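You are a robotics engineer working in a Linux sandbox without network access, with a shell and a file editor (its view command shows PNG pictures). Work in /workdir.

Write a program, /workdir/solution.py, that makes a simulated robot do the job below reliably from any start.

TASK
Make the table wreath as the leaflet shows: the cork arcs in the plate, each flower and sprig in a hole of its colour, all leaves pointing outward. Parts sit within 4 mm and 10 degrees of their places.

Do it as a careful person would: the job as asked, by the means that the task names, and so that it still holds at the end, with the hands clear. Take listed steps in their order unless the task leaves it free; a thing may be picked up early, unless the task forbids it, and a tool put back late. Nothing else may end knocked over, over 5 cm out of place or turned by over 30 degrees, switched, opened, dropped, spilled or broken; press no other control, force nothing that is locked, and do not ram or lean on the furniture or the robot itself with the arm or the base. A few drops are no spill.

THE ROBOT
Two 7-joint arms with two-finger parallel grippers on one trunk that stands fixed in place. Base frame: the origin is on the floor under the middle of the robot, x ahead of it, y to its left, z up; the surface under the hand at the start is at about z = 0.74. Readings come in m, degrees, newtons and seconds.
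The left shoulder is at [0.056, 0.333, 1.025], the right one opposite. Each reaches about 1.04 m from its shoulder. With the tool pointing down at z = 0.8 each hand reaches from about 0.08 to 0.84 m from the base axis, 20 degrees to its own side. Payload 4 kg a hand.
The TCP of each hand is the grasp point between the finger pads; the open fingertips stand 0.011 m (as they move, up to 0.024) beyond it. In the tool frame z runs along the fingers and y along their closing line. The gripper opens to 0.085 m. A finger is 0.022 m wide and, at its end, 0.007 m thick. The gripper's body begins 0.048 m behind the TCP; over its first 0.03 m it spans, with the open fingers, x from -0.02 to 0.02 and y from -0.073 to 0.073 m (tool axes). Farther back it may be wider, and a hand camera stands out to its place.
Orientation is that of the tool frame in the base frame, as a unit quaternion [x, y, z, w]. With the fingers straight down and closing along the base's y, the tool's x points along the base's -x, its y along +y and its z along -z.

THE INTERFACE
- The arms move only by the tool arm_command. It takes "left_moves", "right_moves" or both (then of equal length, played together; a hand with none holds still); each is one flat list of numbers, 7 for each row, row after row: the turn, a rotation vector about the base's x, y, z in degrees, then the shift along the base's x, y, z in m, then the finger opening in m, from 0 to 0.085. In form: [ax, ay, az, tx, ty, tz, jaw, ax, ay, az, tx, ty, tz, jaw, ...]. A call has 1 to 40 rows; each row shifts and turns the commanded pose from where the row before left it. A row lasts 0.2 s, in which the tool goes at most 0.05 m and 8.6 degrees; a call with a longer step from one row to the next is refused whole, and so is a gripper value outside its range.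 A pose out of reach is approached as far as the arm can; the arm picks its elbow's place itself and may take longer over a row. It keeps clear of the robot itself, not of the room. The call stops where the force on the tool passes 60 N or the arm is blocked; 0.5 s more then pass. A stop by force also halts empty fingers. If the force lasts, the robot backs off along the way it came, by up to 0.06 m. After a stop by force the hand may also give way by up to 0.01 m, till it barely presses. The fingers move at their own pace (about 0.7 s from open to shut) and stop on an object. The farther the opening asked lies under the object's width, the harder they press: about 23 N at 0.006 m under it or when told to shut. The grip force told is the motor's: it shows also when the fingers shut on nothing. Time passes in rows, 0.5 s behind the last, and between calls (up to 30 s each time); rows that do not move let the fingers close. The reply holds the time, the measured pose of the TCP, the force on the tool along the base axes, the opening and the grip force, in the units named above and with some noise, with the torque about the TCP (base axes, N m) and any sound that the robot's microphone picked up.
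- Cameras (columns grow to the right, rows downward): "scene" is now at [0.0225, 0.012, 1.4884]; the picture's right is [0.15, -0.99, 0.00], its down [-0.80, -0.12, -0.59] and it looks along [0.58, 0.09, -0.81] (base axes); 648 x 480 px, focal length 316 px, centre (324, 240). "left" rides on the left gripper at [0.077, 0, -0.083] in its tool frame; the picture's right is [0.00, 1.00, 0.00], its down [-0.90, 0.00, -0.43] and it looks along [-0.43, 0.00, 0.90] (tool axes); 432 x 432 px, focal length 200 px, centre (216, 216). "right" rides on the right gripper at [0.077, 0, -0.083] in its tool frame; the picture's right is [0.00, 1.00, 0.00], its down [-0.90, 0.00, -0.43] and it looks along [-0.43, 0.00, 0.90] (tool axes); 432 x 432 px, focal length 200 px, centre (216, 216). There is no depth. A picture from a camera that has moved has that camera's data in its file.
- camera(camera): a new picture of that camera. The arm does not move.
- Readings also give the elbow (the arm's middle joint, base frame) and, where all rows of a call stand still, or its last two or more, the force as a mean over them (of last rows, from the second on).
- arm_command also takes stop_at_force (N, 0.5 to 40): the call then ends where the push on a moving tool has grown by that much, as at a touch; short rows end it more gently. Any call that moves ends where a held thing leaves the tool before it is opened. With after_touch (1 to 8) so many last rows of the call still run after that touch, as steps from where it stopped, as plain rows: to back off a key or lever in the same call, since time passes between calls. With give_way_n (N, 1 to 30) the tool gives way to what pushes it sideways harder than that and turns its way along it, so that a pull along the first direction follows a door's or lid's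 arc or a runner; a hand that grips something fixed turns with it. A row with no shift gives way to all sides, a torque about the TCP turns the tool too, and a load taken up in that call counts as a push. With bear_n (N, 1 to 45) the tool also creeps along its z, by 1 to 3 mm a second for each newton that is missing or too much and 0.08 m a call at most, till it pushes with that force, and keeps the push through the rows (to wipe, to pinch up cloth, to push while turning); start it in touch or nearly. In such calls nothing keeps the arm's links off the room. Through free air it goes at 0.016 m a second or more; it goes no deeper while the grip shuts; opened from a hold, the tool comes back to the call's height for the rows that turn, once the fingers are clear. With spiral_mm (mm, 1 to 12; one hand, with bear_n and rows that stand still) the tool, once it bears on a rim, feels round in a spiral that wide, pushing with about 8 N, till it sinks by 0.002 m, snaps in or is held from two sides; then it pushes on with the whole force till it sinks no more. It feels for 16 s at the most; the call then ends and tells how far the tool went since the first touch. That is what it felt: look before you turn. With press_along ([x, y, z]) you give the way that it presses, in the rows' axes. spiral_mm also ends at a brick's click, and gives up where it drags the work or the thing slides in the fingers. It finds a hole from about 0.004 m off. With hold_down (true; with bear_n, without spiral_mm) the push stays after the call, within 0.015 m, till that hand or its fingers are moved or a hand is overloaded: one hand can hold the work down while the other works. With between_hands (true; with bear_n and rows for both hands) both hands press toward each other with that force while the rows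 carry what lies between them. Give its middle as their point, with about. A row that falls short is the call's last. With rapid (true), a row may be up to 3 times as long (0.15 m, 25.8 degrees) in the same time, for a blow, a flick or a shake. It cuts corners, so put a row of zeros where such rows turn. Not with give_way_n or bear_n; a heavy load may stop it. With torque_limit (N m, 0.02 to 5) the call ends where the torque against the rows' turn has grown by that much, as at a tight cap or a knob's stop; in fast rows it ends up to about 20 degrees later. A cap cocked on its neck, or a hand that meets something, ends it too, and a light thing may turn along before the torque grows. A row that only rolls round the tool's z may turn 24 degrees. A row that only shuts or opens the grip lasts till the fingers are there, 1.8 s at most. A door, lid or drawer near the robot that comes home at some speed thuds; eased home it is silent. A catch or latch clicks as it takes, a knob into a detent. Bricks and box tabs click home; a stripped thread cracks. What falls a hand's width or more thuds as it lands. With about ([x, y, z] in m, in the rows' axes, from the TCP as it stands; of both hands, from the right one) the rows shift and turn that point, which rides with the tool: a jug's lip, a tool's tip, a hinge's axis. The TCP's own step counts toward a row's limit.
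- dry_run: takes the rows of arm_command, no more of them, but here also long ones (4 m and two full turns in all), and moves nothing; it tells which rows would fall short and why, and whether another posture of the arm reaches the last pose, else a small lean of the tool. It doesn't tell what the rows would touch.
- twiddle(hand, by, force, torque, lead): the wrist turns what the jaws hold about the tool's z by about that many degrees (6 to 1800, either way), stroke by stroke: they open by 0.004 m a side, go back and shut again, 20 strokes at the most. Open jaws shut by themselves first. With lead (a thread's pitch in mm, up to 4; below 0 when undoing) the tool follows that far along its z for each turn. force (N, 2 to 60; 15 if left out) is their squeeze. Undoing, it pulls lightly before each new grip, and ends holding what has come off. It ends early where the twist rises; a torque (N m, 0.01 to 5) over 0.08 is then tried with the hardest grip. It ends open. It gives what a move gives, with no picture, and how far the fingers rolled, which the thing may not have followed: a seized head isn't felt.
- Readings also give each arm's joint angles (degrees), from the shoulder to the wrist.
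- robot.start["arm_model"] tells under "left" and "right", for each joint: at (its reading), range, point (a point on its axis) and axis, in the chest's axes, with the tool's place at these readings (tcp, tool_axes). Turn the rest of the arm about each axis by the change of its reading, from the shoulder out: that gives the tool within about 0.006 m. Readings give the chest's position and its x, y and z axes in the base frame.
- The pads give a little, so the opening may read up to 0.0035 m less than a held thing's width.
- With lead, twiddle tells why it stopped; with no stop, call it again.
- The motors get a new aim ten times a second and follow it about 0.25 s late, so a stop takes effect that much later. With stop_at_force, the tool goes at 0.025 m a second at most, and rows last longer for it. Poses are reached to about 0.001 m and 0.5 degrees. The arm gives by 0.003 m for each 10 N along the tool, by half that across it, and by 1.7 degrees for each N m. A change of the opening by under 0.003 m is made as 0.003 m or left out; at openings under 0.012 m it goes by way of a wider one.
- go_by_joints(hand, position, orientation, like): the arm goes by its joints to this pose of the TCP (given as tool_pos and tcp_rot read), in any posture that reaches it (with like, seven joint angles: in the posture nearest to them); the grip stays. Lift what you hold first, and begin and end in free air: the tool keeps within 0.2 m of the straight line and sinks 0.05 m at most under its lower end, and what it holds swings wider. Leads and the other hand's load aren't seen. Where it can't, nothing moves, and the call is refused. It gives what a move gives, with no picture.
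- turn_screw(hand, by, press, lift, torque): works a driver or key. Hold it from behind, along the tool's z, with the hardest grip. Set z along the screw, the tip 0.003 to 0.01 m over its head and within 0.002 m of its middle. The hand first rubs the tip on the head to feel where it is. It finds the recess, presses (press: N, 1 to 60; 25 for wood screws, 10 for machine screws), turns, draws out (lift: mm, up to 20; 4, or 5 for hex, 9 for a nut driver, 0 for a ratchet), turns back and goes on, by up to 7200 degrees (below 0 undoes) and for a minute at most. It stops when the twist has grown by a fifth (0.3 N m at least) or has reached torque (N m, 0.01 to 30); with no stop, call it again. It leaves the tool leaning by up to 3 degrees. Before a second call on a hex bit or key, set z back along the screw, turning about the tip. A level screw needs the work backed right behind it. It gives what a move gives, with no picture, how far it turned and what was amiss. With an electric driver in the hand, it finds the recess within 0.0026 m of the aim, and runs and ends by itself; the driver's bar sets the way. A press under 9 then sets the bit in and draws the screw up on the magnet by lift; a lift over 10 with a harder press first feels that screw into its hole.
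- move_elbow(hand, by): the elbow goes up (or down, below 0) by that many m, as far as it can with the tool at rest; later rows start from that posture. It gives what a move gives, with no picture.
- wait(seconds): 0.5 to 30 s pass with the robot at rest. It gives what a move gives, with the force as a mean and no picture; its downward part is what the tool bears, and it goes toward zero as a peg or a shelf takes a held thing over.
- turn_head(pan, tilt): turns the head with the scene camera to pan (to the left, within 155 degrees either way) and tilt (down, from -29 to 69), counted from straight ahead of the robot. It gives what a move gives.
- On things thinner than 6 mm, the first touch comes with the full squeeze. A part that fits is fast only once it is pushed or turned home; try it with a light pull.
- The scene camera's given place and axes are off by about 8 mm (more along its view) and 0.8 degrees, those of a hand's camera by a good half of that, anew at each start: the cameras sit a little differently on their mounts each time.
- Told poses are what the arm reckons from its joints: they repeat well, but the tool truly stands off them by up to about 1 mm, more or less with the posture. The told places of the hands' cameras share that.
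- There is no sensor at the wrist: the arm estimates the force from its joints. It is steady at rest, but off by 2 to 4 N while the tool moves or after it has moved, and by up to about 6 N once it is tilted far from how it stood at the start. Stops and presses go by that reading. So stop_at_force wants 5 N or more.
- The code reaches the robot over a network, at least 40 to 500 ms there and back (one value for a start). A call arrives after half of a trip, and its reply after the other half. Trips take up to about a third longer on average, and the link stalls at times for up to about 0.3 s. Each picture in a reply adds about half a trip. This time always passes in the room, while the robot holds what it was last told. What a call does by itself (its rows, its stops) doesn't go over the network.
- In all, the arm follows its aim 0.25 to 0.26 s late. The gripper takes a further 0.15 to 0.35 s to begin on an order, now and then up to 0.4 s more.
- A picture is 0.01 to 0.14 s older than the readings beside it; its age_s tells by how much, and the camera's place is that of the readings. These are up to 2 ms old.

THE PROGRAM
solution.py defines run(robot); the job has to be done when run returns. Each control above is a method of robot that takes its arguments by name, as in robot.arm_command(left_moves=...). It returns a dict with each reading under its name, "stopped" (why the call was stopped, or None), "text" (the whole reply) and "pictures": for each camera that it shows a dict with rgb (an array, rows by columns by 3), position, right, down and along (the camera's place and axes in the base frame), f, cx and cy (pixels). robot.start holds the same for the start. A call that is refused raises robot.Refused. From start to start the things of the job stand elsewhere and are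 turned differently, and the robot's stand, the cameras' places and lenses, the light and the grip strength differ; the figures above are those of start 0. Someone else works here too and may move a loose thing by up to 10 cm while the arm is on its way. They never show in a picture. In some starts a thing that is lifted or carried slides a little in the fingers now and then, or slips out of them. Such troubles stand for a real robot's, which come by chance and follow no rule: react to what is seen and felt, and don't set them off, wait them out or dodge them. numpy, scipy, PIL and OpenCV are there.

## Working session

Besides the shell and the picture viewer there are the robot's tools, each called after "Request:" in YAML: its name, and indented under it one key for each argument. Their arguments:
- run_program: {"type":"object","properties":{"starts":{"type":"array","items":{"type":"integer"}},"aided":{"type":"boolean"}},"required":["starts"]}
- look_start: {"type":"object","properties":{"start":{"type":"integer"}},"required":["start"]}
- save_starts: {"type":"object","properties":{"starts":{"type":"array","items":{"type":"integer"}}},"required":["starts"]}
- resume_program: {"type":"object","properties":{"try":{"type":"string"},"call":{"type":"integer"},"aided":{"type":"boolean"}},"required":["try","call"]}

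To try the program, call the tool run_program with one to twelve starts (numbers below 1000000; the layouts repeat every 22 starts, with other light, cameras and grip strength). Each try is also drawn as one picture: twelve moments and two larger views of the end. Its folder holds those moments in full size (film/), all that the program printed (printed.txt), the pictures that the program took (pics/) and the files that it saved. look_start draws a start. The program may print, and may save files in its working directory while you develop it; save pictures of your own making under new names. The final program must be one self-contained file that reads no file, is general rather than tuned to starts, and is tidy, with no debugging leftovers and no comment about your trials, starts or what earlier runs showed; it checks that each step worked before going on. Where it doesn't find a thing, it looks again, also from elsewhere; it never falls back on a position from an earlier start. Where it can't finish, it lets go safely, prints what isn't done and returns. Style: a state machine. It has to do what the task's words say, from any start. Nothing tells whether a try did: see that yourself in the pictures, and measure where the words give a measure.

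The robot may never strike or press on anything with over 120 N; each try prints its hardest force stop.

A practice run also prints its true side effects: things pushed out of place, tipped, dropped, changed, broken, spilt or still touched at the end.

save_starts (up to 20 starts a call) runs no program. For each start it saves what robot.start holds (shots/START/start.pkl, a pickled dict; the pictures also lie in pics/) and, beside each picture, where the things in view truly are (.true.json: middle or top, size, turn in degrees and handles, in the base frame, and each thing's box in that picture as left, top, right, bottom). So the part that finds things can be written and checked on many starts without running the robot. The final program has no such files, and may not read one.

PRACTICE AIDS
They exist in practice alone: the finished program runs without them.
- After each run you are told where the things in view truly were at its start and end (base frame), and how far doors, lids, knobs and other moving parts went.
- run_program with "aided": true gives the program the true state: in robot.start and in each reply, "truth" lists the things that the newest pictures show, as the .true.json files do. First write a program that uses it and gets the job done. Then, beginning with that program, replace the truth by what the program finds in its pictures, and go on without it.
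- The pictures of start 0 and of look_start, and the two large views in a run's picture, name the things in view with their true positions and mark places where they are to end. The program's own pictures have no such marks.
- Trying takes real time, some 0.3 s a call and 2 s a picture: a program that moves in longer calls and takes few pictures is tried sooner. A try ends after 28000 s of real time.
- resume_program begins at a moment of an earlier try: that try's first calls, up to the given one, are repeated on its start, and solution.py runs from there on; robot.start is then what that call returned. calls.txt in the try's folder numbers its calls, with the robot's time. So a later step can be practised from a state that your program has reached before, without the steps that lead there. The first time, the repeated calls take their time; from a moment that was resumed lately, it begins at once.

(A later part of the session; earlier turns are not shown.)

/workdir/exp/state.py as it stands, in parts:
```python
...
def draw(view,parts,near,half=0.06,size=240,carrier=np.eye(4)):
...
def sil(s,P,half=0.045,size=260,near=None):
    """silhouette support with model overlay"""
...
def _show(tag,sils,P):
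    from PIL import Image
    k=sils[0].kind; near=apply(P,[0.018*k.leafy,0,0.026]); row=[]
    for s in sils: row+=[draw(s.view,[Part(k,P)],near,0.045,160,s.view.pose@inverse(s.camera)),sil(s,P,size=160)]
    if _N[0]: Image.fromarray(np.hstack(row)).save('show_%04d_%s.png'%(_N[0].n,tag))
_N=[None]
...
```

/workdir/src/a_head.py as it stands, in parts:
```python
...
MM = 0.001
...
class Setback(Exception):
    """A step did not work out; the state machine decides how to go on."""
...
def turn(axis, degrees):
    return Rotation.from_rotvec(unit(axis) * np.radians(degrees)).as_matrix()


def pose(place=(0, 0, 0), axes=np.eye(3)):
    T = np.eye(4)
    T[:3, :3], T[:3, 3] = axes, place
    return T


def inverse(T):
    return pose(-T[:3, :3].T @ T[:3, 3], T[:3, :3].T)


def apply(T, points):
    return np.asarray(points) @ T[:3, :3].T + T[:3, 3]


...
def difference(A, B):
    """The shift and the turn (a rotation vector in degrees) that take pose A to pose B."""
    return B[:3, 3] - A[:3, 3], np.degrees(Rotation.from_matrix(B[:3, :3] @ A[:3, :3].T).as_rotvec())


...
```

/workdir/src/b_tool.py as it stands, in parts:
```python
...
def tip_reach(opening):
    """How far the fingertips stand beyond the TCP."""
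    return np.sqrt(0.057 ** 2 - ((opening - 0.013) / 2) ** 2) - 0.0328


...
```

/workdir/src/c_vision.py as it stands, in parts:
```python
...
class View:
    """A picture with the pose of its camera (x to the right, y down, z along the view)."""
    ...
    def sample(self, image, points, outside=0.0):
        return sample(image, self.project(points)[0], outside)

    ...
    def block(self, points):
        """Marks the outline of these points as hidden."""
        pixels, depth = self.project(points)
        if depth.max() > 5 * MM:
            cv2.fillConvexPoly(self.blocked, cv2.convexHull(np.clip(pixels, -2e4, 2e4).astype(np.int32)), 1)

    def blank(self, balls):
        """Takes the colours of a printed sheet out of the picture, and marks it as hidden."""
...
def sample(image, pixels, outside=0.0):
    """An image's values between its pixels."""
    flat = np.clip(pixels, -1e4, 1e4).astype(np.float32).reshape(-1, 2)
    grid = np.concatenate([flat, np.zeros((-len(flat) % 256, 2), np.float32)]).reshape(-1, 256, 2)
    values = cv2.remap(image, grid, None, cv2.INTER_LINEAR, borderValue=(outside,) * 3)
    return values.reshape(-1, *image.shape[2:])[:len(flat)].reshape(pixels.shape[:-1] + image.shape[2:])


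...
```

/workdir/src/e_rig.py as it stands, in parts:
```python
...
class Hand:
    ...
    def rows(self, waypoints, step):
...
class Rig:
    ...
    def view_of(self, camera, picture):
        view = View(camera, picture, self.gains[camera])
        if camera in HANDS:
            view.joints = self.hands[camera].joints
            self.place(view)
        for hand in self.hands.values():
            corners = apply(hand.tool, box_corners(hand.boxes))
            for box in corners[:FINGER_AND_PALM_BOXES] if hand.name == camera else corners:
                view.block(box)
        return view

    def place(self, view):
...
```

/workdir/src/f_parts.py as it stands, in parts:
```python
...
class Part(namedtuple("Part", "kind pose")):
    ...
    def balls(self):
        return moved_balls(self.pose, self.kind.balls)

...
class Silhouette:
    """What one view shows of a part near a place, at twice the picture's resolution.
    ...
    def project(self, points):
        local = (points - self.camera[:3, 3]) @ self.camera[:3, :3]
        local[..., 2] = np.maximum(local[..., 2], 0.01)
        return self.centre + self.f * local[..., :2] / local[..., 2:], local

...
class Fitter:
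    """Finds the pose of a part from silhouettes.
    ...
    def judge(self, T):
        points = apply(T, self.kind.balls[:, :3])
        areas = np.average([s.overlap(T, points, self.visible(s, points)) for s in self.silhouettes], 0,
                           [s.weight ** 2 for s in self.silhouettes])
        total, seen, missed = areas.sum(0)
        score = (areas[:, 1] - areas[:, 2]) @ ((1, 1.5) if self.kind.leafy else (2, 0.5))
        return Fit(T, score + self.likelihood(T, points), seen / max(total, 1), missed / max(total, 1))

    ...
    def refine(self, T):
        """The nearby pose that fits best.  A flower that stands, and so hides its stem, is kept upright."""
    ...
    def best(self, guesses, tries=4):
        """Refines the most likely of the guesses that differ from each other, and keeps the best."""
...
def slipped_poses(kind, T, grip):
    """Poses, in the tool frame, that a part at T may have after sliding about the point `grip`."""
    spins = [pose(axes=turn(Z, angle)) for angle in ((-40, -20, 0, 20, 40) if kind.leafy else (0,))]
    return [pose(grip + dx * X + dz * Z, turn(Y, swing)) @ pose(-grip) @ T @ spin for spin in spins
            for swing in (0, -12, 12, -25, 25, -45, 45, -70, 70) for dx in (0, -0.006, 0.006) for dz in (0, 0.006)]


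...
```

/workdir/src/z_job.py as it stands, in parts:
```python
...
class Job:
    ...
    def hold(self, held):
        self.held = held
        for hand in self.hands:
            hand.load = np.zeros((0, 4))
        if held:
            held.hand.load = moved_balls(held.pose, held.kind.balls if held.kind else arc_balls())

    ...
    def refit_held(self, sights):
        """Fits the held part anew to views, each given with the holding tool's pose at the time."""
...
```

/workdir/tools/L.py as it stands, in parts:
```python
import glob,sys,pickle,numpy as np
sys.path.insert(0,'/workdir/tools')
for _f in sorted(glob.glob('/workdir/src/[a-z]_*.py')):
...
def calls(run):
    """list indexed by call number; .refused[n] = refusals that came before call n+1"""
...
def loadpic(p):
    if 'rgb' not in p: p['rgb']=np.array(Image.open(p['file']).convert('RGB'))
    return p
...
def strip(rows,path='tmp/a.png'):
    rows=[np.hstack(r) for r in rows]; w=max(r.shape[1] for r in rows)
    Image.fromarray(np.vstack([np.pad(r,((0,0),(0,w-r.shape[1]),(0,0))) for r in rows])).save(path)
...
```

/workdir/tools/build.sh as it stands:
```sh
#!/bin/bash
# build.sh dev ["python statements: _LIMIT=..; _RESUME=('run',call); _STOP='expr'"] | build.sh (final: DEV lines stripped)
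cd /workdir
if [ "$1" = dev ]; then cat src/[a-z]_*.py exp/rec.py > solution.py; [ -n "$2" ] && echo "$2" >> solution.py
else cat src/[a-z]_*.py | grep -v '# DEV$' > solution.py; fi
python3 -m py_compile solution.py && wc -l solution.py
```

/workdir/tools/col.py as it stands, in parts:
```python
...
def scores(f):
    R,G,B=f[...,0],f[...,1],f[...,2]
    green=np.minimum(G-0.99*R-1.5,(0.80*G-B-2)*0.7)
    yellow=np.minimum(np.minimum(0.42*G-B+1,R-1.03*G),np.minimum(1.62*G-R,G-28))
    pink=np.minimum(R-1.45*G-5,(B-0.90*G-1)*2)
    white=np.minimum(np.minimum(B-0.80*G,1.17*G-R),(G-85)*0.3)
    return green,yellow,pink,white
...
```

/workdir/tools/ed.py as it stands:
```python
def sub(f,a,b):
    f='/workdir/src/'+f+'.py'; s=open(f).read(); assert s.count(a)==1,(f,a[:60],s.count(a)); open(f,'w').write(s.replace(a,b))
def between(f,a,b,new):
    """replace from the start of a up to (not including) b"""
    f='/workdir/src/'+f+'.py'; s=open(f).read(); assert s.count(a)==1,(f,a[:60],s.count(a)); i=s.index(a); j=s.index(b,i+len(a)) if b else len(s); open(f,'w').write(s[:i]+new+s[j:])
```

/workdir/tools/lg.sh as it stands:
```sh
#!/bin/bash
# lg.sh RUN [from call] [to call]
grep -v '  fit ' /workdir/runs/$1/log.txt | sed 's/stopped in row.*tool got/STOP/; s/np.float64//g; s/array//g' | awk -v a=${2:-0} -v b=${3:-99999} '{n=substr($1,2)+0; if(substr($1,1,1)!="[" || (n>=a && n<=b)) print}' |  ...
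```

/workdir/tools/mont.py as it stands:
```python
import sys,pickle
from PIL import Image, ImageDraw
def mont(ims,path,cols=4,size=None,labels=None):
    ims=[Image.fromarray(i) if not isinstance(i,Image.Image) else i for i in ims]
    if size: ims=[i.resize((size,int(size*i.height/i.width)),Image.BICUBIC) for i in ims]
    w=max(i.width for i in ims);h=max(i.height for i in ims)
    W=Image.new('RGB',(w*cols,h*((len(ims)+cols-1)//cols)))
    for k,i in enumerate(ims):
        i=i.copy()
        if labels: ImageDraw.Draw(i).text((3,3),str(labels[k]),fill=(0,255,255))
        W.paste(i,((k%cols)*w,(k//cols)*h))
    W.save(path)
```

```bash
cd /workdir; cat > tmp/p.py <<'E'
import sys; sys.path.insert(0,'tools')
from ed import *
between('c_vision','    def blank(self','def sample(','''    def blank(self, balls):
        """Takes the colours of a thing out of the picture, and marks it as hidden."""
        ahead = balls[self.project(balls[:, :3])[1] > 0.02, :3]
        if len(ahead):
            outline = np.zeros_like(self.blocked)
            pixels = self.project(ahead[:, None] + 6 * MM * CORNERS)[0].reshape(-1, 2)
            cv2.fillConvexPoly(outline, cv2.convexHull(np.clip(pixels, -2e4, 2e4).astype(np.int32)), 1)
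            self.blocked |= outline
            for score in self.scores.values():
                score[outline > 0] = -9


''')
between('f_parts','def slipped_poses','def picture_shift','''def slipped_poses(kind, T, grip):
    """Poses, in the tool frame, that a part at T may have after sliding about the point `grip`."""
    spins = [pose(axes=turn(Z, angle)) for angle in ((-40, -20, 0, 20, 40) if kind.leafy else (0,))]
    return [pose(grip + dx * X + dz * Z, turn(Y, swing)) @ pose(-grip) @ T @ spin for spin in spins
            for swing in (0, -12, 12, -25, 25, -45, 45, -70, 70) for dx in (0, -0.006, 0.006) for dz in (0, 0.006)]


def fit_held_part(sights, kind, guess, grasp):
    """A held part's pose in the tool frame, from views that each come with the tool's pose at the time."""
    silhouettes = [Silhouette(view, kind, apply(guess, kind.middle), tool) for view, tool in sights]
    fitter = Fitter(silhouettes, pinched=kind.pinched[grasp.family])
    stayed = fitter.judge(fitter.refine(fitter.refine(guess)))
    slipped = fitter.best(slipped_poses(kind, guess, (tip_reach(grasp.width) - 6 * MM) * Z), 3)
    fit = slipped if slipped.score > stayed.score + 0.1 * abs(stayed.score) else stayed
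    missed = [Fitter([silhouette]).judge(fit.pose).missed for silhouette in silhouettes]
    print("  held", "slipped" if fit is slipped else "", np.round(fit[2:4], 2), np.round(missed, 2), "mid", np.round(apply(fit.pose, kind.middle) / MM, 1), "moved", np.round((apply(fit.pose, kind.middle) - apply(guess, kind.middle)) / MM, 1), difference(guess, fit.pose)[1].round(1))  # DEV
    _show("held", silhouettes, fit.pose)  # DEV
    if fit.missed > 0.18 or fit.seen < 0.15 or max(missed) > 0.3:
        raise Setback(f"the held {kind.name} does not show clearly")
    return fit.pose


''')
between('z_job','    def refit_held(','    def hand_over','''    def refit_held(self, sights):
        """Fits the held part anew to views, out of which the other parts are taken first."""
        held = self.held
        for view, _ in sights:
            for part in [*self.bench.loose_parts, *self.bench.planted.values()]:
                if part.kind.leafy or part.kind is held.kind:
                    view.blank(part.balls)
        _held(self, sights)  # DEV
        self.hold(held._replace(pose=fit_held_part(sights, held.kind, held.pose, held.grasp)))

''')
E
python3 tmp/p.py; cat >> exp/state.py <<'E'
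def _held(s,sights):
    if _N[0]:
        with open('held.pkl','ab') as f: _pk.dump(dict(n=_N[0].n,kind=s.held.kind.name,family=s.held.grasp.family,width=s.held.grasp.width,prior=s.held.pose,hand=s.held.hand.name,sights=[(v.n,v.camera,v.pose,np.packbits(v.raw_blocked),s.rig.gains[v.camera],t) for v,t in sights],parts=[(p.kind.name,p.pose) for p in [*s.bench.loose_parts,*s.bench.planted.values()]],leaflet=s.bench.leaflet),f)
E
python3 - <<'E'
import sys; sys.path.insert(0,'/workdir/tools')
from ed import *
sub('e_rig','''                view.block(box)
''','''                view.block(box)
        view.n, view.raw_blocked = getattr(self.robot, "n", 0), view.blocked.copy()  # DEV
''')
E
cat > tools/heldtest.py <<'E'
import sys; sys.path.insert(0,'/workdir/tools')
import L,os
from L import *
K={k.name:k for k in KINDS}
def entries(run):
    if os.path.exists(f'/workdir/tmp/held_{run}.pkl'): return pickle.load(open(f'/workdir/tmp/held_{run}.pkl','rb'))
    out=[]
    with open(f'/workdir/runs/{run}/held.pkl','rb') as f:
        while True:
            try: out.append(pickle.load(f))
            except EOFError: return out
def sights_of(C,e,blank=True):
    S=[]
    for n,cam,P,bl,gain,t in e['sights']:
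        v=View(cam,loadpic(C[n][2]['pictures'][cam]),gain); v.pose=P; v.blocked=bl.copy() if bl.ndim==2 else np.unpackbits(bl).reshape(432,432); S.append((v,t))
        for k,p in e['parts']:
            if blank and (k=='sprig' or k==e['kind']): v.blank(Part(K[k],p).balls)
    return S
if __name__=='__main__':
    run=sys.argv[1]; C=calls(run); pick=eval(sys.argv[2]) if len(sys.argv)>2 else None; rows=[]
    def show(tag,sils,P):
        k=sils[0].kind; near=apply(P,[0.018*k.leafy,0,0.026]); rows.append([x for s in sils for x in (draw(s.view,[Part(k,P)],near,0.045,200,s.view.pose@inverse(s.camera)),sil(s,P,size=200))])
    if pick: L._show=show
    for e in entries(run):
        if pick and e['n'] not in pick: continue
        print(e['n'],e['kind'][:4],e['family'],end='')
        try: T=fit_held_part(sights_of(C,e),K[e['kind']],e['prior'],Grasp(e['family'],None,e['width'],0,0,0))
        except Setback as x: print('     REJECT')
    if pick: strip(rows)
E
export OMP_NUM_THREADS=1; python3 tools/heldtest.py 014_start3 > tmp/o1.txt 2>&1 & python3 tools/heldtest.py 014_start5 > tmp/o2.txt 2>&1; wait; cat tmp/o1.txt tmp/o2.txt | cut -c1-140
```

```text
153 spri crown  held  [0.39 0.08] [0.04 0.04 0.11] mid [-0.4 -0.  16. ] moved [-0.3  0.1 -0.9] [-0.  -0.8  0.4]
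188 spri crown  held  [0.62 0.1 ] [0.12 0.04 0.11] mid [-0.3  0.1 16. ] moved [0.1 0.  0. ] [0.  0.9 1.9]
224 spri leaf  held  [0.44 0.03] [0.08 0.01] mid [-28.5  17.6  25.3] moved [-0.7 -0.2 -0.3] [ 0.5 -1.1 -0.3]
240 spri crown  held  [0.42 0.07] [0.06 0.04 0.09] mid [-1.2 -0.1 17.6] moved [-1.9 -0.3  0.8] [ 0.5  1.2 -0.5]
275 spri leaf  held  [0.48 0.05] [0.02 0.06] mid [-23.5  17.4  35.5] moved [-1.4 -0.6 -1.4] [ 0.3 -3.7  0.2]
288 spri crown  held  [0.42 0.11] [0.05 0.21 0.1 ] mid [-0.8  0.1 18.2] moved [-0.9  0.3  1.1] [ 0.  -0.   1.4]
318 spri crown  held  [0.57 0.11] [0.04 0.18 0.11] mid [-1.2 -0.3 18.2] moved [-1.6  0.   1.3] [-1.9  2.4 -2.8]
331 spri crown  held slipped [0.63 0.09] [0.12 0.03 0.1 ] mid [ 1.2 -0.2 17.8] moved [-13.2  -0.4   1.1] [ -0.6  -9.4 -34.2]
365 spri leaf  held  [0.47 0.05] [0.03 0.06] mid [-20.8  17.5  36.3] moved [ 1.6  0.3 -0.6] [0.2 1.6 0.1]
378 spri crown  held  [0.44 0.07] [0.07 0.07 0.08] mid [-0.4  0.  18.6] moved [-0.1  0.   1.7] [ 2.7  0.6 -3.3]
410 spri leaf  held  [0.37 0.04] [0.02 0.04] mid [-23.4  17.1  35. ] moved [-1.2 -0.5 -1.5] [ 0.3 -0.8  0.6]
423 spri crown  held  [0.38 0.11] [0.04 0.13 0.13] mid [ 0.1 -0.1 17.2] moved [-0. -0.  1.] [1.1 0.6 1.6]
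456 spri crown  held  [0.47 0.09] [0.08 0.04 0.12] mid [ 0.1  0.2 15.8] moved [-0.1  0.1 -1.1] [-0.2  1.5  0.1]
506 rose crown  held  [0.77 0.01] [0.01 0.01 0.01] mid [ 0. -0. 14.] moved [-0.2 -0.2  0.1] [4.9 0.9 0.7]
535 rose crown  held  [0.77 0.01] [0.01 0.01 0.02] mid [-1.5  0.1 15.3] moved [-1.9  0.   1.6] [  2.9   1.9 -14.1]
563 rose crown  held  [0.72 0.02] [0.01 0.02 0.03] mid [-0.8  0.  15. ] moved [-0.9  0.   1.7] [ 1.5 -0.2  2.6]
600 rose crown  held  [0.6  0.01] [0.01 0.01 0.  ] mid [ 0.2 -0.1 13.5] moved [0.1 0.1 0.4] [-2.8 -2.4  6.9]
616 rose crown  held  [0.69 0.01] [0.01 0.01 0.  ] mid [-0.1 -0.  13.8] moved [-0.4  0.1  0.3] [ 1.2 -0.6 -4.9]
645 butt crown  held  [0.74 0.01] [0.   0.02 0.  ] mid [-1.2 -0.1 13.2] moved [-1.1 -0.2 -1. ] [ 2.1  0.  -2.2]
686 butt crown  held  [0.53 0.02] [0.01 0.01 0.03] mid [ 0.4 -0.1 14.3] moved [ 0.6 -0.2  0.2] [ 0.8 -2.7 -3.2]
720 butt crown  held  [0.53 0.02] [0.01 0.04 0.01] mid [ 0.2 -0.  13.2] moved [ 0.4  0.2 -0.8] [-0.7 -2.  -5. ]
751 butt crown  held  [0.65 0.01] [0.01 0.01 0.01] mid [ 1.5 -0.1 13.3] moved [ 1.6  0.  -0.6] [ 2.8 -1.6 -5.3]
159 spri leaf  held  [0.52 0.06] [0.16 0.02] mid [ 22.6 -17.5  35.4] moved [ 0.4  0.3 -1.4] [0.5 3.3 0.5]
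172 spri crown  held  [0.36 0.11] [0.06 0.1  0.14] mid [-1.  -0.3 16.6] moved [-0.8 -0.5  0.5] [ 1.3  1.5 -0.9]
204 spri leaf  held  [0.48 0.06] [0.11 0.04] mid [26.  17.3 33.5] moved [ 3.3 -0.7 -3.9] [ 0.2  4.7 -0.2]
210 spri leaf  held  [0.46 0.06] [0.11 0.04] mid [27.5 17.  31.5] moved [ 0.4 -0.6  1.1] [ 1.1 -0.8 -0.8]
223 spri crown  held  [0.4  0.05] [0.02 0.06 0.05] mid [ 1.1  0.  18.5] moved [1.1 0.3 2. ] [-0.1 -2.   2.8]
258 spri crown  held  [0.42 0.08] [0.06 0.06 0.09] mid [ 0.1  0.3 16.6] moved [0.3 0.5 0. ] [ 1.9 -2.7  0.3]
365 spri leaf  held  [0.54 0.09] [0.09 0.09] mid [ 23.4 -16.5  36.6] moved [1.  0.9 0.6] [-0.6  0.4  1.9]
378 spri crown  held  [0.39 0.07] [0.02 0.05 0.09] mid [-0.4 -0.1 17.7] moved [-0.1 -0.2  1. ] [-0.9 -0.3  0.4]
418 spri crown  held  [0.4  0.13] [0.38 0.08 0.05] mid [ 0.1  0.2 22.5] moved [ 0.1 -0.2  5.7] [0.1 0.2 0.1]
     REJECT
436 spri crown  held  [0.43 0.1 ] [0.07 0.15 0.09] mid [ 1.2  0.1 24.3] moved [ 1.  -0.1  1.9] [-1.1  0.8 -0.2]
469 spri leaf  held  [0.43 0.06] [0.01 0.07] mid [-21.   17.3  37. ] moved [ 0.7  0.1 -0.2] [ 0.1 -1.   0.6]
483 spri crown  held  [0.37 0.13] [0.22 0.04 0.12] mid [-3.3 -0.1 16.5] moved [-3.4 -0.3 -0.3] [1.6 2.  1. ]
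516 spri leaf  held  [0.54 0.1 ] [0.14 0.08] mid [ 22.9 -16.7  37.8] moved [1. 1. 1.] [-0.2 -0.1  1.5]
530 spri crown  held  [0.37 0.09] [0.04 0.03 0.12] mid [-1.2  0.2 16.7] moved [-0.7  0.  -0.1] [ 0.5  2.2 -0.5]
626 spri leaf  held  [0.42 0.06] [0.04 0.06] mid [-23.9  17.2  36.1] moved [-2.3 -0.6 -0.5] [ 0.2 -2.8  1. ]
640 spri crown  held  [0.34 0.06] [0.09 0.06 0.05] mid [-0.5 -0.3 17.1] moved [-0.7 -0.6  0.3] [1.3 1.3 0.4]
713 rose crown  held  [0.63 0.02] [0.01 0.03 0.01] mid [ 0.4 -0.1 14.3] moved [ 0.5  0.3 -0. ] [ 2.1 -0.5  2.5]
744 rose crown  held  [0.71 0.03] [0.06 0.   0.03] mid [ 0.7  0.1 15.1] moved [0.5 0.4 0.6] [-1.7 -1.6 -1.2]
779 rose crown  held  [0.58 0.02] [0.01 0.02 0.02] mid [-0.9 -0.1 14.5] moved [-1.2  0.4  1.3] [ 2.6 -0.4 -1.1]
810 rose crown  held  [0.66 0.02] [0.02 0.01 0.03] mid [-0.7 -0.1 14.3] moved [-0.4 -0.2  0. ] [ 2.9 -1.8 13.5]
826 rose crown  held  [0.59 0.02] [0.01 0.01 0.02] mid [-0.7 -0.2 14.1] moved [ 0.2 -0.  -0.1] [-1.   0.4  3.4]
858 butt crown  held  [0.39 0.02] [0.02 0.01 0.02] mid [ 1.  -0.1 13.5] moved [ 1.   0.4 -0.9] [ 3.1 -2.2 -2.4]
874 butt crown  held  [0.48 0.01] [0.02 0.01 0.01] mid [ 1.3 -0.1 13.9] moved [-0.1 -0.   0.3] [ -0.2   0.7 -10.1]
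905 butt crown  held  [0.54 0.02] [0.04 0.01 0.02] mid [ 0.8 -0.1 16.6] moved [0.5 0.1 2.3] [  1.8   5.2 -11.3]
936 butt crown  held  [0.42 0.03] [0.01 0.04 0.04] mid [-2.1 -0.  12.9] moved [-2.1 -0.1 -1.5] [ 2.8  0.1 11. ]
968 butt crown  held  [0.57 0.01] [0.01 0.02 0.01] mid [ 1.8  0.1 12.7] moved [ 1.5  0.4 -1.9] [-2.1 -2.7 -3.1]
```

```bash
cd /workdir; tools/build.sh dev "_LIMIT=1600"
```

```text
2332 solution.py
```

Request:
run_program:
  starts: [17,7,10,14,16,27]
  aided: true

```text
start 17: the program ran to its end; ended at 4920 s after 1567 calls; force stops 0; side effects: none; picture: runs/017_start17/film.png
truly, at the start (base frame, m): wreath plate middle [0.623, -0.083, 0.748], turned -89.0 degrees; cork arc middle [0.511, 0.103, 0.752], turned 5.0 degrees; cork arc middle [0.735, 0.125, 0.752], turned -7.0 degrees; cork arc middle [0.437, -0.192, 0.752], turned -86.0 degrees; cork arc middle [0.806, -0.252, 0.752], turned 95.0 degrees; paper rose middle [0.428, 0.306, 0.765], turned -61.0 degrees; paper buttercup middle [0.696, 0.377, 0.765], turned -168.0 degrees; paper buttercup middle [0.858, 0.229, 0.765], turned 140.0 degrees; paper rose middle [0.58, 0.383, 0.765], turned -157.0 degrees; paper buttercup middle [0.533, 0.162, 0.765], turned 111.0 degrees; paper rose middle [0.844, 0.317, 0.765], turned 139.0 degrees; paper rose middle [0.463, 0.383, 0.765], turned 148.0 degrees; paper buttercup middle [0.608, 0.185, 0.765], turned 6.0 degrees; leaf sprig middle [0.472, -0.346, 0.756], turned 80.0 degrees; leaf sprig middle [0.433, -0.521, 0.761], turned -78.0 degrees; leaf sprig middle [0.548, -0.294, 0.761], turned -34.0 degrees
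truly, at the end (base frame, m): wreath plate middle [0.623, -0.083, 0.748], turned -89.0 degrees; cork arc middle [0.561, -0.024, 0.76], turned 46.0 degrees; cork arc middle [0.681, -0.022, 0.76], turned -44.0 degrees; cork arc middle [0.683, -0.143, 0.76], turned -134.0 degrees; cork arc middle [0.562, -0.143, 0.76], turned 136.0 degrees; paper rose middle [0.428, 0.306, 0.765], turned -61.0 degrees; paper buttercup middle [0.696, 0.377, 0.765], turned -168.0 degrees; paper buttercup middle [0.858, 0.229, 0.765], turned 140.0 degrees; paper rose middle [0.58, 0.383, 0.765], turned -157.0 degrees; paper buttercup middle [0.533, 0.162, 0.765], turned 111.0 degrees; paper rose middle [0.844, 0.317, 0.765], turned 139.0 degrees; paper rose middle [0.463, 0.383, 0.765], turned 148.0 degrees; paper buttercup middle [0.608, 0.185, 0.765], turned 6.0 degrees; leaf sprig middle [0.553, -0.185, 0.776], turned -125.0 degrees; leaf sprig middle [0.725, -0.151, 0.775], turned -34.0 degrees; leaf sprig middle [0.519, -0.016, 0.775], turned 145.0 degrees
[103] fetch_arc: the thing has left the fingers | [148] seat_arc: the held arc's rings don't show | [150] seat_arc: the held arc's rings don't show | [152] seat_arc: the held arc's rings don't show | [154] seat_arc: the held arc's rings don't show | [156] seat_arc: the held arc's rings don't show | ...61... | [1563] fetch_part: no loose sprig is known | [1564] Not done: 1 sprig(s) not in place, 4 rose(s) not in place, 4 buttercup(s) not in place real 3548

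start 7: the program ran to its end; ended at 2009 s after 892 calls; force stops 0; side effects: none; picture: runs/017_start7/film.png
truly, at the start (base frame, m): wreath plate middle [0.555, 0.127, 0.748], turned -88.0 degrees; cork arc middle [0.425, 0.32, 0.752], turned 0.0 degrees; cork arc middle [0.617, 0.327, 0.752], turned -167.0 degrees; cork arc middle [0.402, -0.072, 0.752], turned 178.0 degrees; cork arc middle [0.627, -0.055, 0.752], turned -178.0 degrees; paper buttercup middle [0.384, 0.231, 0.765], turned 68.0 degrees; paper buttercup middle [0.355, 0.398, 0.765], turned -21.0 degrees; paper rose middle [0.414, 0.588, 0.765], turned 176.0 degrees; paper buttercup middle [0.501, 0.548, 0.765], turned -3.0 degrees; paper rose middle [0.621, 0.588, 0.765], turned 138.0 degrees; paper rose middle [0.707, 0.51, 0.765], turned 163.0 degrees; paper buttercup middle [0.81, 0.4, 0.765], turned 82.0 degrees; leaf sprig middle [0.321, -0.32, 0.761], turned -86.0 degrees; leaf sprig middle [0.766, -0.206, 0.761], turned -105.0 degrees; leaf sprig middle [0.482, -0.176, 0.768], turned 90.0 degrees; leaf sprig middle [0.418, -0.302, 0.761], turned -152.0 degrees
truly, at the end (base frame, m): wreath plate middle [0.555, 0.126, 0.748], turned -87.0 degrees; cork arc middle [0.613, 0.188, 0.76], turned -42.0 degrees; cork arc middle [0.617, 0.067, 0.76], turned -132.0 degrees; cork arc middle [0.498, 0.061, 0.76], turned 138.0 degrees; cork arc middle [0.493, 0.182, 0.76], turned 48.0 degrees; paper rose middle [0.48, 0.068, 0.778], turned 141.0 degrees; paper buttercup middle [0.569, 0.218, 0.778], turned 126.0 degrees; paper buttercup middle [0.647, 0.11, 0.778], turned -147.0 degrees; paper rose middle [0.61, 0.049, 0.778], turned 18.0 degrees; paper buttercup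 middle [0.463, 0.139, 0.778], turned -12.0 degrees; paper rose middle [0.5, 0.2, 0.778], turned -140.0 degrees; paper rose middle [0.631, 0.181, 0.778], turned 68.0 degrees; paper buttercup middle [0.541, 0.031, 0.778], turned 44.0 degrees; leaf sprig middle [0.436, 0.093, 0.775], turned -163.0 degrees; leaf sprig middle [0.676, 0.154, 0.775], turned 13.0 degrees; leaf sprig middle [0.619, 0.231, 0.775], turned 60.0 degrees
[236] fetch_part: the sprig is not where it was | [529] plant: the rose did not go into its hole | [545] plant: the rose did not go into its hole | [561] plant: the rose did not go into its hole | [642] plant: the rose did not go into its hole | [655] plant: the rose did not go into its hole | ...7... | [655] plant: the rose did not go into its hole | [891] Not done: 1 part(s) awry real 1671

start 10: the program ran to its end; ended at 1874 s after 865 calls; force stops 0; side effects: none; picture: runs/017_start10/film.png
truly, at the start (base frame, m): wreath plate middle [0.584, 0.076, 0.748], turned -87.0 degrees; cork arc middle [0.473, 0.266, 0.752], turned -6.0 degrees; cork arc middle [0.688, 0.262, 0.752], turned 5.0 degrees; cork arc middle [0.479, -0.122, 0.752], turned -179.0 degrees; cork arc middle [0.68, -0.107, 0.752], turned -2.0 degrees; paper rose middle [0.409, 0.534, 0.765], turned -156.0 degrees; paper buttercup middle [0.833, 0.424, 0.765], turned -88.0 degrees; paper buttercup middle [0.713, 0.524, 0.765], turned -176.0 degrees; paper rose middle [0.875, 0.29, 0.765], turned -164.0 degrees; paper buttercup middle [0.493, 0.528, 0.765], turned 15.0 degrees; paper rose middle [0.591, 0.535, 0.765], turned 136.0 degrees; paper rose middle [0.397, 0.403, 0.765], turned -78.0 degrees; paper buttercup middle [0.69, 0.375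, 0.771], turned -86.0 degrees; leaf sprig middle [0.409, 0.052, 0.761], turned 98.0 degrees; leaf sprig middle [0.41, -0.393, 0.761], turned -1.0 degrees; leaf sprig middle [0.532, -0.226, 0.768], turned 90.0 degrees
truly, at the end (base frame, m): wreath plate middle [0.584, 0.076, 0.748], turned -86.0 degrees; cork arc middle [0.64, 0.14, 0.76], turned -42.0 degrees; cork arc middle [0.648, 0.02, 0.76], turned -131.0 degrees; cork arc middle [0.52, 0.131, 0.76], turned 49.0 degrees; cork arc middle [0.529, 0.011, 0.76], turned 139.0 degrees; paper rose middle [0.64, 0.001, 0.778], turned -149.0 degrees; paper buttercup middle [0.677, 0.064, 0.778], turned -177.0 degrees; paper buttercup middle [0.572, -0.018, 0.778], turned 140.0 degrees; paper rose middle [0.658, 0.132, 0.778], turned 178.0 degrees; paper buttercup middle [0.49, 0.087, 0.778], turned -94.0 degrees; paper rose middle [0.51, 0.018, 0.778], turned 108.0 degrees; paper rose middle [0.526, 0.15, 0.778], turned 175.0 degrees; paper buttercup middle [0.596, 0.169, 0.778], turned -22.0 degrees; leaf sprig middle [0.524, -0.032, 0.775], turned -118.0 degrees; leaf sprig middle [0.69, 0.014, 0.775], turned -30.0 degrees; leaf sprig middle [0.466, 0.042, 0.775], turned -163.0 degrees
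[533] plant: the rose did not go into its hole | [704] plant: the buttercup did not go into its hole | [720] plant: the buttercup did not go into its hole | [730] plant: the buttercup has slid in the fingers | [863] The wreath is made. real 1504

start 14: the program ran to its end; ended at 2147 s after 958 calls; force stops 0; side effects: none; picture: runs/017_start14/film.png
truly, at the start (base frame, m): wreath plate middle [0.516, -0.036, 0.748], turned 2.0 degrees; cork arc middle [0.455, 0.148, 0.752], turned -2.0 degrees; cork arc middle [0.744, 0.12, 0.752], turned -78.0 degrees; cork arc middle [0.45, -0.217, 0.752], turned 179.0 degrees; cork arc middle [0.649, -0.216, 0.752], turned 179.0 degrees; paper rose middle [0.403, 0.433, 0.765], turned 128.0 degrees; paper buttercup middle [0.578, 0.199, 0.765], turned 120.0 degrees; paper buttercup middle [0.441, 0.23, 0.765], turned 78.0 degrees; paper rose middle [0.866, 0.296, 0.765], turned 64.0 degrees; paper buttercup middle [0.386, 0.349, 0.765], turned -55.0 degrees; paper rose middle [0.624, 0.431, 0.765], turned -133.0 degrees; paper rose middle [0.502, 0.44, 0.765], turned 121.0 degrees; paper buttercup middle [0.763, 0.386, 0.765], turned -68.0 degrees; leaf sprig middle [0.485, -0.282, 0.761], turned 174.0 degrees; leaf sprig middle [0.474, -0.443, 0.761], turned -172.0 degrees; leaf sprig middle [0.551, -0.31, 0.768], turned 93.0 degrees
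truly, at the end (base frame, m): wreath plate middle [0.516, -0.036, 0.748], turned 2.0 degrees; cork arc middle [0.575, 0.026, 0.76], turned -43.0 degrees; cork arc middle [0.455, 0.023, 0.76], turned 46.0 degrees; cork arc middle [0.459, -0.099, 0.76], turned 137.0 degrees; cork arc middle [0.579, -0.094, 0.76], turned -132.0 degrees; paper rose middle [0.441, -0.092, 0.778], turned 99.0 degrees; paper buttercup middle [0.532, 0.057, 0.778], turned 167.0 degrees; paper buttercup middle [0.424, -0.019, 0.778], turned 52.0 degrees; paper rose middle [0.571, -0.113, 0.778], turned 106.0 degrees; paper buttercup middle [0.502, -0.13, 0.778], turned -61.0 degrees; paper rose middle [0.463, 0.041, 0.778], turned 79.0 degrees; paper rose middle [0.593, 0.019, 0.778], turned 122.0 degrees; paper buttercup middle [0.609, -0.052, 0.778], turned -115.0 degrees; leaf sprig middle [0.489, 0.084, 0.775], turned 103.0 degrees; leaf sprig middle [0.397, -0.066, 0.775], turned -165.0 degrees; leaf sprig middle [0.544, -0.157, 0.775], turned -79.0 degrees
[89] seat_arc: the plate is not to be seen | [100] seat_arc: the plate is not to be seen | [121] seat_arc: the arc does not go into its place | [132] seat_arc: the plate is not to be seen | [143] seat_arc: the plate is not to be seen | [154] seat_arc: the plate is not to be seen | ...11... | [706] plant: the rose did not go into its hole | [956] The wreath is made. real 1805

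start 16: the program ran to its end; ended at 2755 s after 1090 calls; force stops 0; side effects: none; picture: runs/017_start16/film.png
truly, at the start (base frame, m): wreath plate middle [0.477, -0.077, 0.748], turned -81.0 degrees; cork arc middle [0.475, 0.12, 0.752], turned 0.0 degrees; cork arc middle [0.711, -0.073, 0.752], turned -62.0 degrees; cork arc middle [0.464, -0.279, 0.752], turned -179.0 degrees; cork arc middle [0.665, -0.276, 0.752], turned 177.0 degrees; paper rose middle [0.396, 0.252, 0.765], turned -114.0 degrees; paper buttercup middle [0.519, 0.187, 0.765], turned -109.0 degrees; paper buttercup middle [0.743, 0.105, 0.765], turned -135.0 degrees; paper rose middle [0.44, 0.371, 0.765], turned 80.0 degrees; paper buttercup middle [0.665, 0.396, 0.765], turned 51.0 degrees; paper rose middle [0.522, 0.384, 0.765], turned 85.0 degrees; paper rose middle [0.765, 0.393, 0.765], turned -13.0 degrees; paper buttercup middle [0.826, 0.241, 0.765], turned -69.0 degrees; leaf sprig middle [0.403, -0.366, 0.76], turned 129.0 degrees; leaf sprig middle [0.434, -0.515, 0.761], turned -122.0 degrees; leaf sprig middle [0.532, -0.376, 0.768], turned 90.0 degrees
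truly, at the end (base frame, m): wreath plate middle [0.477, -0.077, 0.748], turned -81.0 degrees; cork arc middle [0.475, 0.12, 0.752], turned 0.0 degrees; cork arc middle [0.711, -0.073, 0.752], turned -62.0 degrees; cork arc middle [0.469, -0.269, 0.752], turned -180.0 degrees; cork arc middle [0.665, -0.276, 0.752], turned 177.0 degrees; paper rose middle [0.396, 0.252, 0.765], turned -114.0 degrees; paper buttercup middle [0.519, 0.187, 0.765], turned -109.0 degrees; paper buttercup middle [0.743, 0.105, 0.765], turned -135.0 degrees; paper rose middle [0.44, 0.371, 0.765], turned 80.0 degrees; paper buttercup middle [0.665, 0.396, 0.765], turned 51.0 degrees; paper rose middle [0.522, 0.384, 0.765], turned 85.0 degrees; paper rose middle [0.765, 0.393, 0.765], turned -13.0 degrees; paper buttercup middle [0.826, 0.241, 0.765], turned -69.0 degrees; leaf sprig middle [0.403, -0.366, 0.76], turned 129.0 degrees; leaf sprig middle [0.434, -0.515, 0.761], turned -122.0 degrees; leaf sprig middle [0.532, -0.376, 0.768], turned 90.0 degrees
[53] seat_arc: the plate is not to be seen | [64] seat_arc: the plate is not to be seen | [75] seat_arc: the plate is not to be seen | [86] seat_arc: the plate is not to be seen | [97] seat_arc: the plate is not to be seen | [108] seat_arc: the plate is not to be seen | ...61... | [1084] seat_arc: the arc does not go into its place | [1090] Not done: 4 arc(s) not in place, 8 sprig(s) not in place, 4 rose(s) not in place, 4 butter real 2199

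start 27: the program ran to its end; ended at 2011 s after 912 calls; force stops 0; side effects: none; picture: runs/017_start27/film.png
truly, at the start (base frame, m): wreath plate middle [0.416, 0.132, 0.748], turned -90.0 degrees; cork arc middle [0.228, 0.133, 0.752], turned 91.0 degrees; cork arc middle [0.525, 0.309, 0.752], turned -1.0 degrees; cork arc middle [0.321, -0.074, 0.752], turned -169.0 degrees; cork arc middle [0.546, -0.061, 0.752], turned 177.0 degrees; paper rose middle [0.247, 0.504, 0.765], turned -177.0 degrees; paper buttercup middle [0.383, 0.506, 0.771], turned 114.0 degrees; paper buttercup middle [0.601, 0.448, 0.765], turned -157.0 degrees; paper rose middle [0.39, 0.334, 0.765], turned 29.0 degrees; paper buttercup middle [0.253, 0.578, 0.765], turned 164.0 degrees; paper rose middle [0.297, 0.353, 0.765], turned -160.0 degrees; paper rose middle [0.596, 0.556, 0.765], turned 1.0 degrees; paper buttercup middle [0.441, 0.581, 0.765], turned 88.0 degrees; leaf sprig middle [0.272, -0.15, 0.762], turned 14.0 degrees; leaf sprig middle [0.382, -0.295, 0.761], turned 74.0 degrees; leaf sprig middle [0.238, -0.274, 0.761], turned 91.0 degrees
truly, at the end (base frame, m): wreath plate middle [0.416, 0.132, 0.748], turned -89.0 degrees; cork arc middle [0.356, 0.07, 0.76], turned 136.0 degrees; cork arc middle [0.474, 0.192, 0.76], turned -44.0 degrees; cork arc middle [0.476, 0.072, 0.76], turned -134.0 degrees; cork arc middle [0.353, 0.191, 0.76], turned 47.0 degrees; paper rose middle [0.338, 0.078, 0.778], turned 107.0 degrees; paper buttercup middle [0.507, 0.114, 0.778], turned -16.0 degrees; paper buttercup middle [0.432, 0.224, 0.778], turned -169.0 degrees; paper rose middle [0.492, 0.185, 0.778], turned -21.0 degrees; paper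 buttercup middle [0.322, 0.148, 0.778], turned 37.0 degrees; paper rose middle [0.36, 0.209, 0.778], turned -137.0 degrees; paper rose middle [0.469, 0.054, 0.778], turned -169.0 degrees; paper buttercup middle [0.398, 0.039, 0.778], turned 72.0 degrees; leaf sprig middle [0.442, 0.011, 0.775], turned -76.0 degrees; leaf sprig middle [0.295, 0.105, 0.775], turned -169.0 degrees; leaf sprig middle [0.519, 0.065, 0.775], turned -31.0 degrees
[39] fetch_arc: the fingers did not get round the arc | [143] seat_arc: the arc does not go into its place | [301] inspect: the held sprig does not show clearly | [440] fetch_part: the sprig does not lie as it seemed to | [541] fetch_part: the sprig does not lie as it seemed to | [911] Not done: 1 part(s) awry real 1594
```

```bash
cd /workdir
cat src/d_bench.py; W=150 tools/lg.sh 017_start16 32 70 | grep -v 'File\|^  \| fit \|lead'
```

```text
# ---------------------------------------------------------------- arcs, plate, racks and leaflet

# An arc's frame has its origin at the centre of its curve, at the height of its top, and x through its middle.
ARC_INNER, ARC_OUTER, ARC_HEIGHT, ARC_HALF_ANGLE = 0.073, 0.115, 0.024, 43.6
ARC_MIDDLE = np.array([0.094, 0, 0])
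ARC_PIECES = np.array([[radius * heading(angle + end) - depth * Z for end in (-7.5, 7.5) for depth in (0, ARC_HEIGHT)
                        for radius in (ARC_INNER - MM, ARC_OUTER + 2 * MM)] for angle in np.arange(-37.5, 40, 15)])
HOLE_COLOURS = ("green", "pink", "green", "yellow")
HOLES = heading(np.array([-33.75, -11.25, 11.25, 33.75])) * np.array([[0.098], [0.093], [0.098], [0.093]])
PLATE_RADIUS, PLATE_TOP, CORK_TOP = 0.125, TABLE + 0.016, TABLE + 0.032


def flat_pose(place, yaw):
    return pose(place, turn(Z, yaw))


def fit_flat_pose(model, seen):
    """The level pose that lays the model's points best on the seen ones."""
    a, b = model - model.mean(0), seen - seen.mean(0)
    axes = turn(Z, bearing([(a[:, :2] * b[:, :2]).sum(), np.cross(a, b)[:, 2].sum()]))
    return pose(seen.mean(0) - axes @ model.mean(0), axes)


def ring_response(view, colour, middles):
    """How much a ring of that colour stands out at these places, against the brightness round it."""
    spokes = heading(np.arange(0, 360, 45.0))
    inside, outside = (view.sample(view.rgb, middles[..., None, :] + r * spokes) for r in (6.3 * MM, 11 * MM))
    contrast = np.sort((inside - outside) @ np.float32(RING_CONTRAST[colour]), -1)
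    return contrast[..., 1:5].mean(-1) / (np.median(outside[..., 1], -1) + 20)


def blobs(view, mask, z, smallest, largest):
    """The middles, at the height z, of the patches of a mask whose width lies in that range."""
    _, _, stats, middles = cv2.connectedComponentsWithStats((mask & (view.blocked == 0)).astype(np.uint8))
    places = view.on_level(middles[1:], z)
    pixel = view.project(places)[1] / view.f
    widths = pixel * np.sqrt(4 / np.pi * stats[1:, cv2.CC_STAT_AREA])
    return places[(widths > smallest) & (widths < largest) & (pixel < 4 * MM)]


def measure_rings(view, arc):
    """The rings of the arc that show well, by hole number."""
    places = apply(arc, HOLES)
    found = {k: measure_ring(view, HOLE_COLOURS[k], places[k]) for k in np.flatnonzero(view.sees(places))}
    return {k: middle for k, middle in found.items() if middle is not None}


def refit_arc(views, arc):
    """The arc's pose from its rings in these views, or None where too few of them show."""
    rings = [item for view in views for item in measure_rings(view, arc).items()]
    numbers, seen = np.array([k for k, _ in rings], int), np.array([middle for _, middle in rings])
    while len(set(numbers)) >= 3:
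        arc = fit_flat_pose(HOLES[numbers], seen)
        miss = length(apply(arc, HOLES[numbers]) - seen)
        if miss.max() < 2 * MM:
            return arc
        numbers, seen = np.delete(numbers, miss.argmax()), np.delete(seen, miss.argmax(), 0)
    return None


def find_arcs(view, z):
    """The poses of the arcs whose top, at about the height z, shows in one view."""
    arcs = []
    yaws = np.arange(0, 360, 2.0)
    spread = np.array([(HOLES - HOLES[1]) @ turn(Z, yaw).T for yaw in yaws])
    for pink in blobs(view, view.scores["pink"] > 0, z, 8 * MM, 22 * MM):
        responses = np.array([ring_response(view, HOLE_COLOURS[k], pink + spread[:, k]) for k in (0, 2, 3)])
        best = np.clip(responses, 1e-3, 0.3).prod(0).argmax()
        if responses[:, best].min() > 0.03:
            arc = refit_arc([view], fit_flat_pose(HOLES, pink + spread[best]))
            arcs += [] if arc is None else [arc]
    return arcs


def same_arc(a, b, within=0.03):
    return length(apply(a, ARC_MIDDLE) - apply(b, ARC_MIDDLE)) < within and angle_between(a[:3, 0], b[:3, 0]) < 20


# The plate's frame has its origin in its middle, at the height of the seated arcs' tops, and x along a divider.
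PLATE_PROFILE = np.array([[122.9, 0], [124.7, 2.2], [124.7, 12.8]]) * MM  # radius and depth of the rim's corners
SEARCH_X, SEARCH_Y = (0.15, 1.0), (-0.7, 0.75)


def search_grid(step, z):
    return level_grid(np.arange(*SEARCH_X, step), np.arange(*SEARCH_Y, step), z)


def mosaic(views, images, grid):
    """The mean of the views' images over a grid of points, and how many views see each point."""
    seen = np.array([view.sees(grid) for view in views])
    values = np.array([view.sample(image.astype(np.float32), grid) for view, image in zip(views, images)])
    return ((values * seen).sum(0) / np.maximum(seen.sum(0), 1)).astype(np.float32), seen.sum(0)


def spot_plate(views):
    """Roughly where the brown plate is, or None."""
    step = 4 * MM
    grid = search_grid(step, PLATE_TOP)
    brown, _ = mosaic(views, [view.scores["plate"] > 0 for view in views], grid)
    r = np.hypot(*np.mgrid[-40:41, -40:41]) * step
    zones = [(r < 0.068, 1.0), (r < 0.122, 0.6), ((r > 0.13) & (r < 0.16), -1.5)]
    score = cv2.filter2D(brown, -1, sum(weight * zone / zone.sum() for zone, weight in zones))
    return grid.reshape(-1, 3)[score.argmax()] if score.max() > 0.5 else None


def fit_plate_middle(views, guess):
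    """The plate's middle from its outline, or None where too little of it shows."""
    spokes, middle = heading(np.arange(0, 360, 3.0)), np.array([guess[0], guess[1], PLATE_TOP])
    pixel = min(length(middle - view.eye) / view.f for view in views)
    for reach in (12 * MM, 5 * MM, 3 * MM):
        edges = []
        for view in views:
            slope = ((view.eye - middle) @ spokes.T - PLATE_RADIUS) / (view.eye[2] - PLATE_TOP)
            rim = middle + (PLATE_PROFILE[:, 0] + slope[:, None] * PLATE_PROFILE[:, 1]).max(1)[:, None] * spokes
            offsets, rise = find_edges(view, -np.log(view.rgb[..., 1] + 25), rim, spokes, reach + pixel, 0.4 * pixel)
            within, beyond = (view.sample(view.scores["plate"], rim + (offsets + k * pixel)[:, None] * spokes)
                              for k in (-3, 3))
            edges.append((offsets, rise * (within > beyond) * (within > -3)))
        offsets, rise = np.concatenate(edges, 1)
        outward = np.tile(spokes, (len(views), 1))
        shift, growth, good = fit_circle(offsets, outward, rise > 0.08, 0.6 * pixel, stiffness=12.0)
        middle += shift
    sound = good.sum() >= 35 and length(outward[good].mean(0)) < 0.8 and abs(growth) < 1.0 * MM + pixel
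    return middle if sound else None


def fit_plate_yaw(views, middle):
    """The direction of the dividers, whose tops are lighter than their flanks, or None."""
    angles = np.arange(0, 360, 0.2)
    lines = middle + heading(angles)[:, None] * np.linspace(0.078, 0.112, 12)[:, None]
    across, total = heading(angles + 90)[:, None], 0
    for view in views:
        light = np.log(view.rgb.sum(2) + 20)
        ridge = sum(sign * view.sample(light, lines + at * MM * across)
                    for at, sign in ((-2.5, -1), (-0.5, 1), (0.5, 1), (2.5, -1)))
        bare = view.sees(lines) & (view.sample(view.scores["plate"], lines) > -8)
        total = total + np.median(ridge * bare, 1).reshape(4, -1).sum(0)
    total = cv2.GaussianBlur(np.tile(total, 3)[None], (0, 0), 1.5)[0, len(total):2 * len(total)]
    return wrap(angles[total.argmax()], 90) if total.max() > 0.1 else None


LEAFLET_WIDTH, LEAFLET_HEIGHT, LEAFLET_LEAN = 0.425, 0.305, 30.0


def find_leaflet(views, plate):
    """The level pose of the middle of the leaflet's foot, where its white meets the table behind the plate."""
    step, best = 4 * MM, (0.25, None)
    pale = [view.rgb[..., 2] > 0.8 * view.rgb[..., 1] for view in views]
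    inside = np.abs(np.arange(-68, 69)) * step < LEAFLET_WIDTH / 2
    foot = np.where(inside, 1 / inside.sum(), -0.7 / (~inside).sum())
    kernel = np.array([-1.0 * inside / inside.sum()] * 3 + [0 * foot] + [foot] * 3) / 3
    for yaw in range(-14, 15, 2):
        grid = apply(flat_pose((*plate[:2], TABLE), yaw),
                     level_grid(np.arange(0.11, 0.55, step), np.arange(-0.62, 0.62, step), 0.0))
        score = cv2.filter2D(mosaic(views, pale, grid)[0], -1, kernel)[:, 68:-68]
        if score.max() > best[0]:
            best = (score.max(), flat_pose(grid[:, 68:-68].reshape(-1, 3)[score.argmax()], yaw))
    return best[1]


def leaflet_balls(leaflet):
    up = turn(Y, LEAFLET_LEAN) @ Z
    face = [h * up + w * Y + 0.006 * X for h in np.linspace(0, LEAFLET_HEIGHT, 21)
            for w in np.linspace(-0.5, 0.5, 29) * LEAFLET_WIDTH]
    return np.pad(apply(leaflet, face), ((0, 0), (0, 1)), constant_values=0.012)


RACK_TOP, RACK_LENGTH, RACK_PITCH = TABLE + 0.025, 0.27, 0.075
RACK_WIDTHS = {0.050: 0.085, 0.072: 0.120}  # by the distance between the two rows of holes
Rack = namedtuple("Rack", "pose half holes")


def find_racks(views):
    """The two wooden racks, told by their two rows of four dark holes."""
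    dots = []
    for view in views:
        light = view.rgb[..., 0]
        around = cv2.morphologyEx(light, cv2.MORPH_CLOSE, np.ones((11, 11), np.uint8))
        found = blobs(view, light < 0.62 * around, RACK_TOP, 2.5 * MM, 11 * MM)
        rim = found[:, None] + 9 * MM * heading(np.arange(0, 360, 45.0))
        R, G, B = np.moveaxis(view.sample(view.rgb, rim), -1, 0)
        dots.append(found[((R > 1.12 * G) & (R < 1.55 * G) & (B < 0.8 * G) & (B > 0.4 * G)).mean(1) > 0.8])
    dots = np.concatenate(dots)
    racks = []
    for rows, width in RACK_WIDTHS.items() if len(dots) else ():
        holes = level_grid(RACK_PITCH * (np.arange(4) - 1.5), [-rows / 2, rows / 2], 0.0).reshape(-1, 3)
        turned = np.array([holes @ turn(Z, yaw).T for yaw in range(-90, 90, 2)])
        seeds = dots[np.unique(np.round(dots / 0.008), axis=0, return_index=True)[1]]
        guesses = (seeds[:, None, None, None] + turned[:, None] - turned[:, :, None]).reshape(-1, 8, 3)
        gaps, nearest = cKDTree(dots).query(guesses, distance_upper_bound=6 * MM)
        support = np.maximum(1 - (gaps / (6 * MM)) ** 2, 0).sum(1)
        likely = np.argsort(-support)[:400]
        covered = mosaic(views, [view.scores["green"] > 0 for view in views], guesses[likely])[0]
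        best = likely[(support[likely] + 0.6 * (np.minimum(2 * covered, 1) * np.isinf(gaps[likely])).sum(1)).argmax()]
        hit = np.isfinite(gaps[best])
        if hit.sum() >= 4:
            T = fit_flat_pose(holes[hit], dots[nearest[best, hit]])
            racks.append(Rack(T, np.array([RACK_LENGTH, width]) / 2, apply(T, holes)))
    return racks
[32 t66 r127]   survey [ 0.4754 -0.0763] 9.4 4 2 [8, 4, 4]
[32 t66 r127] fetch_arc
[32 t66 r135]   arc plan [2.0, 0.4, 0.3, 0.4]
[42 t109 r152]   gripped arc 0.0427 41.8 [0.3 0.2 0.4]
[43 t111 r153] seat_arc
[53 t140 r181] seat_arc: the plate is not to be seen
[53 t140 r181] seat_arc
[64 t168 r209] seat_arc: the plate is not to be seen
[64 t168 r209] seat_arc
```

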